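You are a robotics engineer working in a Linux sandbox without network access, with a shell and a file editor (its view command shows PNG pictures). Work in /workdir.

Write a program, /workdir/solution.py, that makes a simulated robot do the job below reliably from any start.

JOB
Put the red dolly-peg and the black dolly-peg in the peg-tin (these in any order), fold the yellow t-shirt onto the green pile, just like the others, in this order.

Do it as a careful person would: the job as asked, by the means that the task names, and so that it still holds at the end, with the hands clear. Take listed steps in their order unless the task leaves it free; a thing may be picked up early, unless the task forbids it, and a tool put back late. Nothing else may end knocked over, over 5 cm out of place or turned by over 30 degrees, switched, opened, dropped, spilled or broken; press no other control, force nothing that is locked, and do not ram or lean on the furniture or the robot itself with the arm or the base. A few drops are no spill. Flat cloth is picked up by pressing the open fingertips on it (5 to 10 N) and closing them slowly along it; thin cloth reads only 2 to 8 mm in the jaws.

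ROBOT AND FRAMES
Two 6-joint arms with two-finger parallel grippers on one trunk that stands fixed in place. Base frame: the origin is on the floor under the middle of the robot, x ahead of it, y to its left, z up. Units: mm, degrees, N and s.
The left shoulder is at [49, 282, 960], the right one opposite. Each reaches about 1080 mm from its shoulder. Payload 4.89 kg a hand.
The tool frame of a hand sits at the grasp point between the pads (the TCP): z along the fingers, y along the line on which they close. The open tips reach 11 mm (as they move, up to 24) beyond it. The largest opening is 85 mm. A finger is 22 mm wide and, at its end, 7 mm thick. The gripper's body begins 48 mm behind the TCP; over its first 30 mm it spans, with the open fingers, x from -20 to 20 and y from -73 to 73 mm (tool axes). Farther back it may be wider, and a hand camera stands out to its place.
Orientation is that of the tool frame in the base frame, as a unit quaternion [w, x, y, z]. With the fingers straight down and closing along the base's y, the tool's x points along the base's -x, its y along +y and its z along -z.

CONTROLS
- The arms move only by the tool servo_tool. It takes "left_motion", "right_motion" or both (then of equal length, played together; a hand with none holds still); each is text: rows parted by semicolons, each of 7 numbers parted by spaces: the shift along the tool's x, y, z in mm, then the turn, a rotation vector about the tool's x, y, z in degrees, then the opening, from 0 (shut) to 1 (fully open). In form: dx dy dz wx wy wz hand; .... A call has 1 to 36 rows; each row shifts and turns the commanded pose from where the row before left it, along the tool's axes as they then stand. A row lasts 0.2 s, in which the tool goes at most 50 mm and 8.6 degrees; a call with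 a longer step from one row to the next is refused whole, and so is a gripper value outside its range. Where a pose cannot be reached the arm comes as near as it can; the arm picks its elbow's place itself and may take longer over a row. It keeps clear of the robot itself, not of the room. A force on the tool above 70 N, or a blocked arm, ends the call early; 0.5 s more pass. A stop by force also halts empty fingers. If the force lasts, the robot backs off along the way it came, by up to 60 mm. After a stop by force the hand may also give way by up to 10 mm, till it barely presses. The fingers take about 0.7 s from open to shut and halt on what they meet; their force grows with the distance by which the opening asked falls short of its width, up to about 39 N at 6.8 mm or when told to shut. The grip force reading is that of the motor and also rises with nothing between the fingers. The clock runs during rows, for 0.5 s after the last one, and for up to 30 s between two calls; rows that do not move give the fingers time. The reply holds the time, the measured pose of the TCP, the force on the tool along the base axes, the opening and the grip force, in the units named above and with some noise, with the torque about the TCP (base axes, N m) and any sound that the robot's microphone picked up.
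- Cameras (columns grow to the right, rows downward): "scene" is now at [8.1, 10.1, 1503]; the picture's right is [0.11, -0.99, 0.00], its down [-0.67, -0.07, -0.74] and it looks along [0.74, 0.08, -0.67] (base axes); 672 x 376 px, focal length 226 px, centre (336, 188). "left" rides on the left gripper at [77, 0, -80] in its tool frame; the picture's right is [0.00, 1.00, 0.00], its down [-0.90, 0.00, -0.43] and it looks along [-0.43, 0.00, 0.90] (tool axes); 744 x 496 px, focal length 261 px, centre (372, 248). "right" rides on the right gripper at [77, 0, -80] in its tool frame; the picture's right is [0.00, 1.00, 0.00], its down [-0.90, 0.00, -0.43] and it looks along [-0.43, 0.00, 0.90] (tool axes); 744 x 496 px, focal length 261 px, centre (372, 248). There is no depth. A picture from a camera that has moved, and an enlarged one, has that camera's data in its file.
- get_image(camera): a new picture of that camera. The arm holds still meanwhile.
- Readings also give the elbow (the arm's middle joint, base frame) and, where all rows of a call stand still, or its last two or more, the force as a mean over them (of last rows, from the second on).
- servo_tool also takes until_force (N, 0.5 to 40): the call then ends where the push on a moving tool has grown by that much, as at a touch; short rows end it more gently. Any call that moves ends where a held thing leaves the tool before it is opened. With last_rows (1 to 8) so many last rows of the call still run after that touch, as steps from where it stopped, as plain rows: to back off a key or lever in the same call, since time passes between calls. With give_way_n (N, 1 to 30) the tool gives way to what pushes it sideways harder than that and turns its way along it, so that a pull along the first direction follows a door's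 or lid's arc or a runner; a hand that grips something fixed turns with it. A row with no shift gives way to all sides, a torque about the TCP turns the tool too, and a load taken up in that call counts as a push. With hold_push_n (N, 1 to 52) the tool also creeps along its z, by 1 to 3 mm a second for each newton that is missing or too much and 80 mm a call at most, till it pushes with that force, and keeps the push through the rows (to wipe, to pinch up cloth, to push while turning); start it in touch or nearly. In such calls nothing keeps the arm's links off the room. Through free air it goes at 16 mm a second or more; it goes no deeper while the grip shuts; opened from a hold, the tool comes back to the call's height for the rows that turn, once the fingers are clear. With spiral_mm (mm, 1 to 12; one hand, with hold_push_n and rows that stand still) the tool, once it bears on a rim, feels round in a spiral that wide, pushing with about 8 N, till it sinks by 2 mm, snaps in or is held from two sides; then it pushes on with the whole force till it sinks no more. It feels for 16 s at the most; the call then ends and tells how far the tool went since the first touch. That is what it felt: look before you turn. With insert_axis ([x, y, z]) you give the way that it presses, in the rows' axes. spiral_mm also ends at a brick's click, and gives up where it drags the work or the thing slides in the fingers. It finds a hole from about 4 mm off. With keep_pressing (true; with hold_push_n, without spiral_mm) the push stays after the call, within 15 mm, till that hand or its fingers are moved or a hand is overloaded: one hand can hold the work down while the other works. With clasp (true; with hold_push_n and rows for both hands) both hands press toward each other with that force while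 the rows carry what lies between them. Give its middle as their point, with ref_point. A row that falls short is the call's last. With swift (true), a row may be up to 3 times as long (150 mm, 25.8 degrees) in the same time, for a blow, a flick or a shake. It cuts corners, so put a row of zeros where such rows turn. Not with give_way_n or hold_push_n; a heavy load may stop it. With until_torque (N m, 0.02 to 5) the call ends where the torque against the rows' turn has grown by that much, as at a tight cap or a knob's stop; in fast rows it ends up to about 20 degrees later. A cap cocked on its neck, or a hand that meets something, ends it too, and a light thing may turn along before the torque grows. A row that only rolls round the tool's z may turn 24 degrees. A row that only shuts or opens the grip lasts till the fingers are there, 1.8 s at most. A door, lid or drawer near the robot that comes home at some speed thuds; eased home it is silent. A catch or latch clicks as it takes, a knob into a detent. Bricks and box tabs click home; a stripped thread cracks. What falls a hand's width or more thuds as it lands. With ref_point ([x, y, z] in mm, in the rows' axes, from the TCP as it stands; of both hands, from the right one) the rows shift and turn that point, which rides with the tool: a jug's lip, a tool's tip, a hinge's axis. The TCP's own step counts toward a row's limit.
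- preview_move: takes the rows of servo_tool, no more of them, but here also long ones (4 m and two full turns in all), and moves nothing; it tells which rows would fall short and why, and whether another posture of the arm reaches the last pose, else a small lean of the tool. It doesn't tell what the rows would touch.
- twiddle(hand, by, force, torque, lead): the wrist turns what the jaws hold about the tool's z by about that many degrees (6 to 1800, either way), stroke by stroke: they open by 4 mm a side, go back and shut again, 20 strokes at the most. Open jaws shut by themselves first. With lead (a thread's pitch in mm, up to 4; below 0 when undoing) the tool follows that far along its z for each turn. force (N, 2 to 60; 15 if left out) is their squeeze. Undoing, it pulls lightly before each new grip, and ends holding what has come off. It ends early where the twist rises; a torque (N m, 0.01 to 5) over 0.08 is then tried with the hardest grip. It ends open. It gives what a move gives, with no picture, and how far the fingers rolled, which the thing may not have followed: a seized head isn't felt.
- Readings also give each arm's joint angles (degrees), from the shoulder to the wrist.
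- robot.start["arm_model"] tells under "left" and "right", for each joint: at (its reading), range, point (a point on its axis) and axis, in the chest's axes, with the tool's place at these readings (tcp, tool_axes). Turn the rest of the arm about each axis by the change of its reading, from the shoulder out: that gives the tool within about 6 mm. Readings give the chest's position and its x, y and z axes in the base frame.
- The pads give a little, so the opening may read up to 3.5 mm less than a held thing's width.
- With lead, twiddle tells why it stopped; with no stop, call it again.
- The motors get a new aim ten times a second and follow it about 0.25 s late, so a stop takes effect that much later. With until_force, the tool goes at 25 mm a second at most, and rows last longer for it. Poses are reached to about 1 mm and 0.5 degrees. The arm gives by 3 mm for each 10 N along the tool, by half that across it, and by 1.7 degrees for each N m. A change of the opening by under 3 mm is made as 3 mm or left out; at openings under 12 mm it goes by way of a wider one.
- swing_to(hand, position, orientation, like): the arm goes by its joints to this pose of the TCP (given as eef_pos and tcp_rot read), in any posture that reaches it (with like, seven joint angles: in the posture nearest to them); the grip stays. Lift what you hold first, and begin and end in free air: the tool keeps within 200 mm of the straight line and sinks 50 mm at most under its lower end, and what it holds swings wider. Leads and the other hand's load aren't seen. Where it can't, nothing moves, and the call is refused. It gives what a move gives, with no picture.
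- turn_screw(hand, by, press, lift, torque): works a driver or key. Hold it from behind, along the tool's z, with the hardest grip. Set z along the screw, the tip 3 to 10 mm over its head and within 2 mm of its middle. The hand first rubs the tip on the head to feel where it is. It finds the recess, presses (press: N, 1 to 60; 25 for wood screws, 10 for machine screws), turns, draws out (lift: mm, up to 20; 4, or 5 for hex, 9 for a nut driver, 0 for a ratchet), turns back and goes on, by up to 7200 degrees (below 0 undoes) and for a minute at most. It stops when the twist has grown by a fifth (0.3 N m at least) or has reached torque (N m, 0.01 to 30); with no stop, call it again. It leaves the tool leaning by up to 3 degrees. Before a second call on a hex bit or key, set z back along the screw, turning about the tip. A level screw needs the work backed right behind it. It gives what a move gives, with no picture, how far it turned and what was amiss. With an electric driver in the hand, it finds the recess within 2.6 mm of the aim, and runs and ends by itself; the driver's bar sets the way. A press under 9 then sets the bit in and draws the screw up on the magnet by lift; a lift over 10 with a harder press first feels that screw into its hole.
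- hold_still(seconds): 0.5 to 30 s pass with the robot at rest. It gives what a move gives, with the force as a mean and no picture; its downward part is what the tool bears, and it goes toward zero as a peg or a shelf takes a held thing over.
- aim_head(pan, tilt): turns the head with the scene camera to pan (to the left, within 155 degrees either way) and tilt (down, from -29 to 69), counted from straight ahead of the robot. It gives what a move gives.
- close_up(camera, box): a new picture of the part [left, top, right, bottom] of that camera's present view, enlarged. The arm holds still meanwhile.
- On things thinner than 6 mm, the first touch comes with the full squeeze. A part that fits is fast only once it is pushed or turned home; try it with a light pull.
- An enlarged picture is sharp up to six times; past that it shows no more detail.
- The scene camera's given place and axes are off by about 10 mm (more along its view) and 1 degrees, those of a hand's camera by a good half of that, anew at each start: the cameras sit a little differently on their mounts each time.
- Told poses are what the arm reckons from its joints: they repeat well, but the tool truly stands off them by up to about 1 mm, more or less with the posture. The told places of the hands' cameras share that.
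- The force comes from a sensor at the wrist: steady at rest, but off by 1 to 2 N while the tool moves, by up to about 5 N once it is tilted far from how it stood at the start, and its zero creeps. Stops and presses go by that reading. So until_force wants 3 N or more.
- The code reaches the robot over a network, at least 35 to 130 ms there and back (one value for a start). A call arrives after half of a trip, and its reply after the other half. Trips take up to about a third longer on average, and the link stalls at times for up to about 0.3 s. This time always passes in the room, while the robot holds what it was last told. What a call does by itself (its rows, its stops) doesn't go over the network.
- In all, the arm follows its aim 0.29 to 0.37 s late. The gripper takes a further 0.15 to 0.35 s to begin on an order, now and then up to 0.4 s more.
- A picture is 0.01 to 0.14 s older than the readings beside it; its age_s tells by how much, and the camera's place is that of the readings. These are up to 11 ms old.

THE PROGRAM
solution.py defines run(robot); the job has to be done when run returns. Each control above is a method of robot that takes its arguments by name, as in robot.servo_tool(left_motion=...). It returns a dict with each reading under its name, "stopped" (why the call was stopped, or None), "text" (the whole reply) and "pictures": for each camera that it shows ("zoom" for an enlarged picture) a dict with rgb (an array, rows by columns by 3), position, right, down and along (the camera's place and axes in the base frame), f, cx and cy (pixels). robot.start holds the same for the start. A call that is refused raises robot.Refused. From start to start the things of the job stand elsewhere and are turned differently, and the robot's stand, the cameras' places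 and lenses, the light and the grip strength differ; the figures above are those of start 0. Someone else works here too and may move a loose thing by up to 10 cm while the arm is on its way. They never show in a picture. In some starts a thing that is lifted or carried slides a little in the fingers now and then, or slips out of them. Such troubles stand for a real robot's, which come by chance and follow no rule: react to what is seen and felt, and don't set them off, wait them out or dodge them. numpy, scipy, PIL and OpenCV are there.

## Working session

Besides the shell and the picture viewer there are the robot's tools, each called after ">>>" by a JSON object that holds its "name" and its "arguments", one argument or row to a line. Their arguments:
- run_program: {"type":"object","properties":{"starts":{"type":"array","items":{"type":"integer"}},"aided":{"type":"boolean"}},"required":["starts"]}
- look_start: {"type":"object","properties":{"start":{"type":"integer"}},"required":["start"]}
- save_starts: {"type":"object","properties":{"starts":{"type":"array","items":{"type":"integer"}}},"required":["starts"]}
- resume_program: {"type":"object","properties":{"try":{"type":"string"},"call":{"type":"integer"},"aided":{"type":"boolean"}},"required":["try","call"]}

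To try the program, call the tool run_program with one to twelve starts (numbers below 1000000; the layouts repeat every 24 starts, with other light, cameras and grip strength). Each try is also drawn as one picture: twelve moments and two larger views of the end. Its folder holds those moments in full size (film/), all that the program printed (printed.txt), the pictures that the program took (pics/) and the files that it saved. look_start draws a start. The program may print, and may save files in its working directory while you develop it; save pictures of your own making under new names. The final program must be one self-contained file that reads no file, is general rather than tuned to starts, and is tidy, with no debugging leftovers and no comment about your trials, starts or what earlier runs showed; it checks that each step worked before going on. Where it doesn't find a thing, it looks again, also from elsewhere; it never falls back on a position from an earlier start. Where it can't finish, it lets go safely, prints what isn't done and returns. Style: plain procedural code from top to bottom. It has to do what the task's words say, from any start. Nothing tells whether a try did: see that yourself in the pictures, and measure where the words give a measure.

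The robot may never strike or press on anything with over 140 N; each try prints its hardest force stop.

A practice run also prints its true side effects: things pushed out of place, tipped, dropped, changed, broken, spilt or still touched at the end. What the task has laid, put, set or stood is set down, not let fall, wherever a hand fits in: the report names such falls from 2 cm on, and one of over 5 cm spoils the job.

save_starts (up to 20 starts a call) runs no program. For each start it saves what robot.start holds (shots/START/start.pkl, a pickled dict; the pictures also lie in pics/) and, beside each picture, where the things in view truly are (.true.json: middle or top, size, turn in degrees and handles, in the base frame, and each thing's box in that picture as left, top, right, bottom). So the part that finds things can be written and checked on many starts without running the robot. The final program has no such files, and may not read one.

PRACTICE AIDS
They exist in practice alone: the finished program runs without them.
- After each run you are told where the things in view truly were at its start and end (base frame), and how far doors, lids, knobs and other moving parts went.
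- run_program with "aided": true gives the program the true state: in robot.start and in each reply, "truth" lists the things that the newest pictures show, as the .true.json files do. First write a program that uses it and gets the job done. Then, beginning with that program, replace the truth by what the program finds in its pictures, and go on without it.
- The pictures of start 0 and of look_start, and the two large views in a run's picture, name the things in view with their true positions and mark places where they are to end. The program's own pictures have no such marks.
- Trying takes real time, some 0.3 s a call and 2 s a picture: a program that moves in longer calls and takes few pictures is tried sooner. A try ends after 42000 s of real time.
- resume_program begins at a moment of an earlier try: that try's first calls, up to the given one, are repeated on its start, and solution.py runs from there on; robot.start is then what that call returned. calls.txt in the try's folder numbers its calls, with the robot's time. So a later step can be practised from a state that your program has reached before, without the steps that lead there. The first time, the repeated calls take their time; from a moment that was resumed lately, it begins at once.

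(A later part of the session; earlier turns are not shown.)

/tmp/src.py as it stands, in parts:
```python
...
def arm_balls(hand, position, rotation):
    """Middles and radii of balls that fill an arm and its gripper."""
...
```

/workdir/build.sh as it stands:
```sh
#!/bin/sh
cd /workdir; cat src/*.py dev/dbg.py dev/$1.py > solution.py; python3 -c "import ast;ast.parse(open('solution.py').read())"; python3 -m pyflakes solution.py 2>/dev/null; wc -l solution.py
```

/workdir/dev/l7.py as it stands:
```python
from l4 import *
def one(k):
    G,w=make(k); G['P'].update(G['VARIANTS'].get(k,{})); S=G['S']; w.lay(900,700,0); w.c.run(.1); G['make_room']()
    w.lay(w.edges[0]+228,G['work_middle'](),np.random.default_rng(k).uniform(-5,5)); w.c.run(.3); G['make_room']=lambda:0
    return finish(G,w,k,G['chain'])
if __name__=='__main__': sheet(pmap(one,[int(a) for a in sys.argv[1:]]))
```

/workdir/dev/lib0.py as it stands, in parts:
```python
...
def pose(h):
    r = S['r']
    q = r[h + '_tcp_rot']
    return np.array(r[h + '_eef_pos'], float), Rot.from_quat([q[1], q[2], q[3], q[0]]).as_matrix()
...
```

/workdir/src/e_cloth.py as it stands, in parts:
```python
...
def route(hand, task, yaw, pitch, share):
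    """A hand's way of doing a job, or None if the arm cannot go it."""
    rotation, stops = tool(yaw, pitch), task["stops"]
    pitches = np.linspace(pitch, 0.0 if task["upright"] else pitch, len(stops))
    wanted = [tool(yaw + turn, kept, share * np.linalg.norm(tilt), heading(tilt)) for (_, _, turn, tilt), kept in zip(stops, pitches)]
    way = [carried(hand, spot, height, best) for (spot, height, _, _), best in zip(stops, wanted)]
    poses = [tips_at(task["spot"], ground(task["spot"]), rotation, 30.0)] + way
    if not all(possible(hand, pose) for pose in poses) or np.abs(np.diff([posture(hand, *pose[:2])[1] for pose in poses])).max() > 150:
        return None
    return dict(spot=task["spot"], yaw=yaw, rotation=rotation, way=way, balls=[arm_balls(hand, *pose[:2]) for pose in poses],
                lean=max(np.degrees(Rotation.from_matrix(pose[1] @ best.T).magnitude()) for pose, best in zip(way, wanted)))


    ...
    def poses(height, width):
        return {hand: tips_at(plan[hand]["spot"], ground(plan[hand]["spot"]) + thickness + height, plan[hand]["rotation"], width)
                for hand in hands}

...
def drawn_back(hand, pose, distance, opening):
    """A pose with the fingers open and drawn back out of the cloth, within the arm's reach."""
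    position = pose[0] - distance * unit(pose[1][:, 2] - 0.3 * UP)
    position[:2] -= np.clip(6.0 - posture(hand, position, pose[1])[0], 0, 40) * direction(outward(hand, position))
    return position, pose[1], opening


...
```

```bash
cd /workdir && python3 - <<'EOF'
p='src/e_cloth.py'; s=open(p).read()
old='''    return dict(spot=task["spot"], yaw=yaw, rotation=rotation, way=way, balls=[arm_balls(hand, *pose[:2]) for pose in poses],
'''
new='''    poses.append(drawn_back(hand, way[-1], 90.0, 0.0))
    return dict(spot=task["spot"], yaw=yaw, rotation=rotation, way=way, balls=[arm_balls(hand, *pose[:2]) for pose in poses],
'''
assert old in s
open(p,'w').write(s.replace(old,new))
EOF
(cd dev && timeout 570 python3 l7.py 0 1 2 6 7 9 13 16 22 23)
```

```text
half [232. 186.]; on pile [-118. -111.] [ 98. 104.] 3
True [-5. 10. -0.]
1 real 25 active 28 x 317 []
half [231. 186.]; on pile [ -98. -115.] [ 98. 111.] -2
True [5. 4. 1.]
0 real 26 active 29 x 160 []
half [231. 186.]; on pile [-113. -108.] [103. 102.] 4
True [-1.  8. -1.]
6 real 25 active 27 x 118 []
half [231. 187.]; on pile [ -89. -114.] [ 91. 104.] 1
True [1. 8. 2.]
2 real 27 active 29 x 236 []
half [231. 187.]; on pile [ -85. -113.] [89. 98.] -5
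True [ 3.  5. -0.]
9 real 26 active 29 x 908 []
half [231. 186.]; on pile [ -90. -110.] [98. 96.] 0
True [-6. 10.  0.]
7 real 30 active 30 x 102 []
half [231. 186.]; on pile [ -83. -115.] [ 90. 101.] 1
True [ 5.  8. -0.]
13 real 25 active 28 x 208 []
half [233. 185.]; on pile [ -90. -108.] [ 90. 102.] 3
True [-5. 10. -2.]
16 real 27 active 30 x 567 []
half [231. 186.]; on pile [-106. -113.] [98. 91.] -2
True [-1.  6.  1.]
22 real 26 active 28 x 445 []
half [233. 185.]; on pile [ -95. -113.] [101. 104.] 2
True [-15.  -2.  -1.]
23 real 26 active 29 x 31 []
```

```bash
cd /workdir && ./build.sh e11 && python3 -c "import ast;ast.parse(open('solution.py').read())"
```

```text
1711 solution.py
```

>>> {"name": "run_program", "arguments": {
  "starts": [0,1,2,5,6,7,9,13,16,19,22,23],
  "aided": true
}}

```text
start 0: the program ran to its end; ended at 312 s after 151 calls; force stops 0; side effects: none; picture: runs/014_start0/film.png
truly, at the start (base frame, mm): red dolly-peg middle [729.0, 54.0, 748.0], turned 180.0 degrees; peg tin top [1048.0, -340.0, 744.0], turned -94.0 degrees; black dolly-peg middle [738.0, -31.0, 748.0], turned 94.0 degrees; yellow harvest t-shirt middle [835.0, 323.0, 766.0], its own corners (two of the hem, then the upper outer ends) [[850.0, 312.0, 741.0], [835.0, 377.0, 741.0], [825.0, 418.0, 745.0], [876.0, 233.0, 741.0]], the middle of its top edge [869.0, 433.0, 741.0], 24% lying open; folded harvest t-shirt middle [765.0, -362.0, 771.0], turned -101.0 degrees; folded harvest t-shirt middle [763.0, -362.0, 750.0], turned -104.0 degrees
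truly, at the end (base frame, mm): red dolly-peg middle [1081.0, -351.0, 752.0], turned -90.0 degrees; peg tin top [1048.0, -340.0, 744.0], turned -94.0 degrees; black dolly-peg middle [1056.0, -336.0, 752.0], turned -89.0 degrees; yellow harvest t-shirt middle [752.0, -358.0, 797.0], its own corners (two of the hem, then the upper outer ends) [[839.0, -312.0, 787.0], [806.0, -391.0, 794.0], [805.0, -402.0, 799.0], [787.0, -406.0, 806.0]], the middle of its top edge [867.0, -393.0, 782.0], 29% lying open
half [232. 187.]; on pile [ -97. -110.] [ 94. 114.] 0
True [ 0. 11. -4.]
real 6348

start 1: the program ran to its end; ended at 309 s after 151 calls; force stops 0; side effects: none; picture: runs/014_start1/film.png
truly, at the start (base frame, mm): red dolly-peg middle [721.0, 0.0, 748.0], turned 8.0 degrees; peg tin top [1100.0, -369.0, 744.0], turned -96.0 degrees; black dolly-peg middle [698.0, -199.0, 748.0], turned -150.0 degrees; yellow harvest t-shirt middle [828.0, 282.0, 766.0], its own corners (two of the hem, then the upper outer ends) [[847.0, 281.0, 741.0], [797.0, 325.0, 741.0], [765.0, 353.0, 745.0], [913.0, 232.0, 741.0]], the middle of its top edge [792.0, 391.0, 741.0], 24% lying open; folded harvest t-shirt middle [785.0, -456.0, 771.0], turned -75.0 degrees; folded harvest t-shirt middle [784.0, -447.0, 750.0], turned -77.0 degrees
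truly, at the end (base frame, mm): red dolly-peg middle [1110.0, -378.0, 752.0], turned -126.0 degrees; peg tin top [1095.0, -365.0, 744.0], turned -94.0 degrees; black dolly-peg middle [1111.0, -348.0, 753.0], turned -128.0 degrees; yellow harvest t-shirt middle [769.0, -466.0, 801.0], its own corners (two of the hem, then the upper outer ends) [[850.0, -434.0, 790.0], [856.0, -486.0, 810.0], [781.0, -498.0, 807.0], [820.0, -467.0, 803.0]], the middle of its top edge [875.0, -453.0, 783.0], 25% lying open
half [218. 194.]; on pile [ -98. -114.] [ 89. 105.] -2
True [-1. 11. -0.]
real 6188

start 2: the program ran to its end; ended at 347 s after 172 calls; force stops 0; side effects: none; picture: runs/014_start2/film.png
truly, at the start (base frame, mm): red dolly-peg middle [721.0, 109.0, 748.0], turned -95.0 degrees; peg tin top [1078.0, -333.0, 744.0], turned -104.0 degrees; black dolly-peg middle [657.0, -40.0, 748.0], turned 104.0 degrees; yellow harvest t-shirt middle [783.0, 381.0, 766.0], its own corners (two of the hem, then the upper outer ends) [[798.0, 371.0, 741.0], [778.0, 435.0, 741.0], [765.0, 475.0, 745.0], [830.0, 295.0, 741.0]], the middle of its top edge [808.0, 493.0, 741.0], 24% lying open; folded harvest t-shirt middle [800.0, -304.0, 771.0], turned -87.0 degrees; folded harvest t-shirt middle [800.0, -299.0, 750.0], turned -89.0 degrees
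truly, at the end (base frame, mm): red dolly-peg middle [1096.0, -347.0, 752.0], turned -84.0 degrees; peg tin top [1078.0, -333.0, 744.0], turned -104.0 degrees; black dolly-peg middle [1075.0, -337.0, 752.0], turned 95.0 degrees; yellow harvest t-shirt middle [716.0, -327.0, 804.0], its own corners (two of the hem, then the upper outer ends) [[856.0, -273.0, 796.0], [842.0, -337.0, 783.0], [726.0, -347.0, 793.0], [710.0, -363.0, 813.0]], the middle of its top edge [771.0, -319.0, 783.0], 23% lying open
half [218. 180.]; on pile [ -97. -114.] [79. 81.] -1
True [-18.   8.  -0.]
real 6868

start 5: the program ran to its end; ended at 312 s after 150 calls; force stops 0; side effects: none; picture: runs/014_start5/film.png
truly, at the start (base frame, mm): red dolly-peg middle [873.0, -181.0, 748.0], turned 52.0 degrees; peg tin top [1092.0, -479.0, 744.0], turned -109.0 degrees; black dolly-peg middle [689.0, 97.0, 748.0], turned 12.0 degrees; yellow harvest t-shirt middle [763.0, 218.0, 766.0], its own corners (two of the hem, then the upper outer ends) [[776.0, 205.0, 741.0], [767.0, 271.0, 741.0], [761.0, 313.0, 745.0], [795.0, 125.0, 741.0]], the middle of its top edge [807.0, 324.0, 741.0], 24% lying open; folded harvest t-shirt middle [849.0, -488.0, 771.0], turned -71.0 degrees; folded harvest t-shirt middle [847.0, -482.0, 750.0], turned -74.0 degrees
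truly, at the end (base frame, mm): red dolly-peg middle [1107.0, -499.0, 752.0], turned 57.0 degrees; peg tin top [1092.0, -479.0, 744.0], turned -109.0 degrees; black dolly-peg middle [1085.0, -480.0, 752.0], turned 60.0 degrees; yellow harvest t-shirt middle [764.0, -536.0, 784.0], its own corners (two of the hem, then the upper outer ends) [[913.0, -424.0, 796.0], [904.0, -501.0, 783.0], [742.0, -551.0, 782.0], [769.0, -629.0, 783.0]], the middle of its top edge [753.0, -551.0, 778.0], 31% lying open
half [225. 187.]; on pile [-125. -179.] [96. 89.] 15
True [-14.   6.  -3.]
real 6087

start 6: the program ran to its end; ended at 330 s after 157 calls; force stops 0; side effects: none; picture: runs/014_start6/film.png
truly, at the start (base frame, mm): red dolly-peg middle [767.0, 31.0, 748.0], turned -103.0 degrees; peg tin top [1082.0, -405.0, 744.0], turned -57.0 degrees; black dolly-peg middle [764.0, -114.0, 748.0], turned 95.0 degrees; yellow harvest t-shirt middle [833.0, 268.0, 766.0], its own corners (two of the hem, then the upper outer ends) [[848.0, 258.0, 741.0], [828.0, 322.0, 741.0], [815.0, 362.0, 745.0], [881.0, 182.0, 741.0]], the middle of its top edge [858.0, 381.0, 741.0], 23% lying open; folded harvest t-shirt middle [799.0, -431.0, 771.0], turned -114.0 degrees; folded harvest t-shirt middle [797.0, -422.0, 750.0], turned -117.0 degrees
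truly, at the end (base frame, mm): red dolly-peg middle [1082.0, -383.0, 752.0], turned 155.0 degrees; peg tin top [1082.0, -405.0, 744.0], turned -57.0 degrees; black dolly-peg middle [1074.0, -403.0, 752.0], turned -23.0 degrees; yellow harvest t-shirt middle [775.0, -418.0, 799.0], its own corners (two of the hem, then the upper outer ends) [[855.0, -407.0, 789.0], [826.0, -494.0, 806.0], [806.0, -484.0, 809.0], [804.0, -376.0, 791.0]], the middle of its top edge [879.0, -479.0, 783.0], 27% lying open
half [233. 184.]; on pile [ -88. -112.] [ 94. 123.] -3
True [-13.  14.   5.]
real 6075

start 7: the program ran to its end; ended at 340 s after 165 calls; force stops 0; side effects: none; picture: runs/014_start7/film.png
truly, at the start (base frame, mm): red dolly-peg middle [670.0, -2.0, 748.0], turned 93.0 degrees; peg tin top [1079.0, -347.0, 744.0], turned -82.0 degrees; black dolly-peg middle [789.0, 127.0, 748.0], turned -64.0 degrees; yellow harvest t-shirt middle [862.0, 300.0, 766.0], its own corners (two of the hem, then the upper outer ends) [[880.0, 294.0, 741.0], [844.0, 350.0, 741.0], [821.0, 385.0, 745.0], [930.0, 229.0, 741.0]], the middle of its top edge [858.0, 415.0, 741.0], 24% lying open; folded harvest t-shirt middle [846.0, -330.0, 771.0], turned -102.0 degrees; folded harvest t-shirt middle [844.0, -329.0, 750.0], turned -105.0 degrees
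truly, at the end (base frame, mm): red dolly-peg middle [1115.0, -352.0, 753.0], turned -79.0 degrees; peg tin top [1079.0, -347.0, 744.0], turned -82.0 degrees; black dolly-peg middle [1089.0, -354.0, 752.0], turned -78.0 degrees; yellow harvest t-shirt middle [787.0, -330.0, 805.0], its own corners (two of the hem, then the upper outer ends) [[922.0, -302.0, 790.0], [901.0, -370.0, 785.0], [746.0, -345.0, 794.0], [788.0, -357.0, 817.0]], the middle of its top edge [836.0, -339.0, 783.0], 23% lying open
half [222. 179.]; on pile [ -86. -141.] [96. 82.] -12
True [ 0.  7. -3.]
real 6352

start 9: the program ran to its end; ended at 277 s after 141 calls; force stops 0; side effects: none; picture: runs/014_start9/film.png
truly, at the start (base frame, mm): red dolly-peg middle [680.0, -178.0, 748.0], turned 165.0 degrees; peg tin top [1058.0, -562.0, 744.0], turned -74.0 degrees; black dolly-peg middle [800.0, -306.0, 748.0], turned 20.0 degrees; yellow harvest t-shirt middle [769.0, 73.0, 766.0], its own corners (two of the hem, then the upper outer ends) [[784.0, 61.0, 741.0], [769.0, 126.0, 741.0], [759.0, 167.0, 745.0], [810.0, -17.0, 741.0]], the middle of its top edge [803.0, 182.0, 741.0], 24% lying open
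truly, at the end (base frame, mm): red dolly-peg middle [1089.0, -549.0, 752.0], turned -76.0 degrees; peg tin top [1058.0, -562.0, 744.0], turned -74.0 degrees; black dolly-peg middle [1067.0, -552.0, 752.0], turned 106.0 degrees; yellow harvest t-shirt middle [745.0, -705.0, 802.0], its own corners (two of the hem, then the upper outer ends) [[875.0, -684.0, 795.0], [838.0, -721.0, 792.0], [774.0, -702.0, 793.0], [793.0, -774.0, 782.0]], the middle of its top edge [801.0, -698.0, 783.0], 22% lying open
half [232. 195.]; on pile [ -95. -162.] [87. 62.] 1
True [-2. 15. -8.]
real 5207

start 13: the program ran to its end; ended at 308 s after 147 calls; force stops 0; side effects: none; picture: runs/014_start13/film.png
truly, at the start (base frame, mm): red dolly-peg middle [662.0, -170.0, 748.0], turned -148.0 degrees; peg tin top [1038.0, -514.0, 744.0], turned -127.0 degrees; black dolly-peg middle [728.0, -332.0, 748.0], turned 177.0 degrees; yellow harvest t-shirt middle [834.0, 125.0, 766.0], its own corners (two of the hem, then the upper outer ends) [[848.0, 112.0, 741.0], [840.0, 178.0, 741.0], [834.0, 220.0, 745.0], [866.0, 31.0, 741.0]], the middle of its top edge [880.0, 231.0, 741.0], 24% lying open; folded harvest t-shirt middle [785.0, -525.0, 771.0], turned -67.0 degrees; folded harvest t-shirt middle [782.0, -523.0, 750.0], turned -70.0 degrees
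truly, at the end (base frame, mm): red dolly-peg middle [1056.0, -514.0, 752.0], turned 32.0 degrees; peg tin top [1038.0, -514.0, 744.0], turned -127.0 degrees; black dolly-peg middle [1037.0, -492.0, 752.0], turned -149.0 degrees; yellow harvest t-shirt middle [752.0, -536.0, 802.0], its own corners (two of the hem, then the upper outer ends) [[824.0, -521.0, 791.0], [742.0, -478.0, 784.0], [775.0, -520.0, 786.0], [821.0, -518.0, 797.0]], the middle of its top edge [870.0, -510.0, 783.0], 23% lying open
half [217. 168.]; on pile [ -86. -144.] [83. 98.] -7
True [-1. 11. -0.]
real 6346

start 16: the program ran to its end; ended at 309 s after 156 calls; force stops 0; side effects: none; picture: runs/014_start16/film.png
truly, at the start (base frame, mm): red dolly-peg middle [719.0, 212.0, 748.0], turned -1.0 degrees; peg tin top [1043.0, -223.0, 744.0], turned -72.0 degrees; black dolly-peg middle [763.0, 84.0, 748.0], turned -111.0 degrees; yellow harvest t-shirt middle [842.0, 359.0, 766.0], its own corners (two of the hem, then the upper outer ends) [[860.0, 354.0, 741.0], [822.0, 409.0, 741.0], [797.0, 443.0, 745.0], [913.0, 291.0, 741.0]], the middle of its top edge [832.0, 474.0, 741.0], 24% lying open; folded harvest t-shirt middle [793.0, -290.0, 771.0], turned -69.0 degrees; folded harvest t-shirt middle [791.0, -286.0, 750.0], turned -72.0 degrees
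truly, at the end (base frame, mm): red dolly-peg middle [1076.0, -207.0, 752.0], turned -73.0 degrees; peg tin top [1043.0, -223.0, 744.0], turned -72.0 degrees; black dolly-peg middle [1062.0, -220.0, 752.0], turned 107.0 degrees; yellow harvest t-shirt middle [781.0, 81.0, 753.0], its own corners (two of the hem, then the upper outer ends) [[867.0, 50.0, 760.0], [856.0, 126.0, 748.0], [812.0, 104.0, 767.0], [831.0, 42.0, 753.0]], the middle of its top edge [890.0, 110.0, 742.0], 30% lying open
half [222. 195.]; on pile [195. -37.] [364. 161.] 7
True [-10.   3.  -2.]
real 5291

start 19: the program ran to its end; ended at 388 s after 184 calls; force stops 0; side effects: none; picture: runs/014_start19/film.png
truly, at the start (base frame, mm): red dolly-peg middle [722.0, 255.0, 748.0], turned -25.0 degrees; peg tin top [1030.0, -147.0, 744.0], turned -74.0 degrees; black dolly-peg middle [681.0, 389.0, 748.0], turned 162.0 degrees; yellow harvest t-shirt middle [817.0, 544.0, 766.0], its own corners (two of the hem, then the upper outer ends) [[835.0, 537.0, 741.0], [801.0, 595.0, 741.0], [780.0, 631.0, 745.0], [883.0, 470.0, 741.0]], the middle of its top edge [818.0, 659.0, 741.0], 24% lying open; folded harvest t-shirt middle [761.0, -195.0, 771.0], turned -82.0 degrees; folded harvest t-shirt middle [761.0, -187.0, 750.0], turned -85.0 degrees
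truly, at the end (base frame, mm): red dolly-peg middle [1051.0, -134.0, 752.0], turned 94.0 degrees; peg tin top [1030.0, -147.0, 744.0], turned -74.0 degrees; black dolly-peg middle [1027.0, -135.0, 752.0], turned 94.0 degrees; yellow harvest t-shirt middle [697.0, -232.0, 807.0], its own corners (two of the hem, then the upper outer ends) [[840.0, -152.0, 783.0], [805.0, -189.0, 786.0], [707.0, -260.0, 811.0], [716.0, -255.0, 804.0]], the middle of its top edge [729.0, -229.0, 783.0], 25% lying open
half [217. 181.]; on pile [-101. -103.] [86. 97.] 9
True [-11.   1.  -2.]
real 6627

start 22: the program ran to its end; ended at 338 s after 165 calls; force stops 0; side effects: none; picture: runs/014_start22/film.png
truly, at the start (base frame, mm): red dolly-peg middle [847.0, 186.0, 748.0], turned 1.0 degrees; peg tin top [1074.0, -191.0, 744.0], turned -95.0 degrees; black dolly-peg middle [707.0, 216.0, 748.0], turned 19.0 degrees; yellow harvest t-shirt middle [848.0, 424.0, 766.0], its own corners (two of the hem, then the upper outer ends) [[864.0, 414.0, 741.0], [840.0, 476.0, 741.0], [825.0, 516.0, 745.0], [900.0, 340.0, 741.0]], the middle of its top edge [867.0, 537.0, 741.0], 24% lying open
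truly, at the end (base frame, mm): red dolly-peg middle [1091.0, -205.0, 752.0], turned 71.0 degrees; peg tin top [1067.0, -189.0, 744.0], turned -93.0 degrees; black dolly-peg middle [1080.0, -184.0, 752.0], turned 72.0 degrees; yellow harvest t-shirt middle [840.0, -227.0, 799.0], its own corners (two of the hem, then the upper outer ends) [[908.0, -206.0, 790.0], [902.0, -284.0, 805.0], [850.0, -270.0, 794.0], [912.0, -207.0, 792.0]], the middle of its top edge [959.0, -244.0, 783.0], 28% lying open
half [235. 186.]; on pile [ -84. -106.] [ 97. 121.] 0
True [-6. 14. -5.]
real 6276

start 23: the program ran to its end; ended at 320 s after 159 calls; force stops 0; side effects: none; picture: runs/014_start23/film.png
truly, at the start (base frame, mm): red dolly-peg middle [642.0, 248.0, 748.0], turned 137.0 degrees; peg tin top [1066.0, -192.0, 744.0], turned -56.0 degrees; black dolly-peg middle [741.0, 161.0, 748.0], turned 50.0 degrees; yellow harvest t-shirt middle [817.0, 475.0, 766.0], its own corners (two of the hem, then the upper outer ends) [[836.0, 472.0, 741.0], [790.0, 521.0, 741.0], [760.0, 551.0, 745.0], [898.0, 418.0, 741.0]], the middle of its top edge [790.0, 586.0, 741.0], 24% lying open; folded harvest t-shirt middle [780.0, -223.0, 771.0], turned -64.0 degrees; folded harvest t-shirt middle [776.0, -223.0, 750.0], turned -66.0 degrees
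truly, at the end (base frame, mm): red dolly-peg middle [1088.0, -167.0, 752.0], turned 131.0 degrees; peg tin top [1066.0, -192.0, 744.0], turned -56.0 degrees; black dolly-peg middle [1071.0, -185.0, 752.0], turned -52.0 degrees; yellow harvest t-shirt middle [715.0, -270.0, 795.0], its own corners (two of the hem, then the upper outer ends) [[813.0, -154.0, 795.0], [866.0, -282.0, 785.0], [632.0, -182.0, 754.0], [747.0, -291.0, 790.0]], the middle of its top edge [767.0, -262.0, 783.0], 29% lying open
half [226. 185.]; on pile [-113. -138.] [89. 82.] -1
True [-19.  -5.   1.]
real 5894
```

```bash
cd /workdir && cat dev/t15.py dev/t12.py dev/t9.py | head -90
```

```text
from t9 import *
ims=[]
for r in sys.argv[1:]:
    D,st=stages(r); lie=D['data']['lie']
    p=[p for p in D['pics'] if p['tag']=='hem' and p['camera']=='scene'][-1]
    im=bgr(p,r[4:]); ims.append(cv2.resize(im[100:376,170:502],(498,414),interpolation=cv2.INTER_CUBIC))
    a,b=[s for s in st if s[0]['tag']=='hem'][-1]; setup(a,r); c=G['to_table'](lie,(0,320))
    ims.append(cv2.resize(top(a,c-(140,270),c+(139.9,269.9),z=746.,step=.68),(794,414)))
    a,b=[s for s in st if s[0]['tag']=='side-1'][-1]
    ims.append(cv2.resize(top(a,c-(140,130),c+(139.9,129.9),z=750.,step=.68),(382,414)))
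cv2.imwrite('v/a.png',np.vstack([np.hstack(ims[i:i+3]) for i in range(0,len(ims),3)]))
from t9 import *
import re
def fine(r,a,b,level,pile=None,size=340,cam=1):
    setup(a,r); m=G['footprint']([a,b],level); c=G['table_cells']()[m]; c=(c.max(0)+c.min(0))/2
    low,high=c-size/2,c+size/2-.01
    im=top((a,b)[cam],low,high,z=740+level,step=.85)
    if pile is not None:
        pts=G['to_table']([*pile[:3],0],[(94.5*i,114.5*j+7) for i,j in ((1,1),(1,-1),(-1,-1),(-1,1))])
        cv2.polylines(im,[((high-pts)[:,::-1]/.85).astype(np.int32)],True,(255,0,0),1)
    cv2.putText(im,r[4:]+' '+a['tag']+' #%d'%a['n'],(3,12),0,.45,(0,0,0)); return im
def pile_at(r,n):
    p=None
    for l in open(f'runs/{r}/log.txt'):
        if l.startswith('#%d '%n): return p
        if l.startswith('   pile'): p=np.array(eval(re.findall(r'\[[^\]]*\]',l)[0]))
if __name__=='__main__':
    ims=[]
    for r in sys.argv[1:]:
        D,st=stages(r); row=[]
        for a,b in st:
            if a['tag'] in('half','turn'): row.append(fine(r,a,b,12.))
            if a['tag']=='transfer': row.append(fine(r,a,b,52.,pile_at(r,a['n'])))
        row.append(fine(r,*st[-1],52.))
        p=[p for p in D['pics'] if p['camera']=='scene'][-1]; im=bgr(p,'')[:,120:552]; row.append(cv2.resize(im,(400,400)))
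        ims+=(row+[np.zeros_like(row[0])]*5)[:5 if len(row)>4 else 4]
    mont(ims,'v/a.png',5 if len(row)>4 else 4)
from t8b import *
def stages(r):
    D=load(r); P=D['pics']; out=[]
    for a,b in zip(P,P[1:]):
        if a['tag'] and a['camera']=='left' and b['camera']=='right' and b['n']==a['n']+1: out.append((a,b))
    return D,out
def view(r,a,b,half=290,step=2.0,level=3.):
    setup(a,r); m=G['footprint']([a,b],level); cells=G['table_cells'](); c=cells[m].mean(0)
    low,high=(570,c[1]-half),(1090,c[1]+half)
    im=top(a,low,high,step=step)
    cv2.putText(im,r[9:]+' '+a['tag']+' #%d'%a['n'],(3,12),0,.45,(0,0,0)); return im
if __name__=='__main__':
    ims=[]
    for r in sys.argv[1:]:
        D,st=stages(r)
        ims+=[view(r,a,b) for a,b in st]
    mont(ims,'v/a.png',7)
```

```bash
cd /workdir && python3 dev/t12.py 014_start0 014_start1 014_start2 014_start5 && cp v/a.png v/a1.png && python3 dev/t12.py 014_start6 014_start7 014_start9 014_start13 && cp v/a.png v/a2.png && python3 dev/t12.py 014_start16 014_start19 014_start22 014_start23 && cp v/a.png v/a3.png
```

```text
(no output)
```

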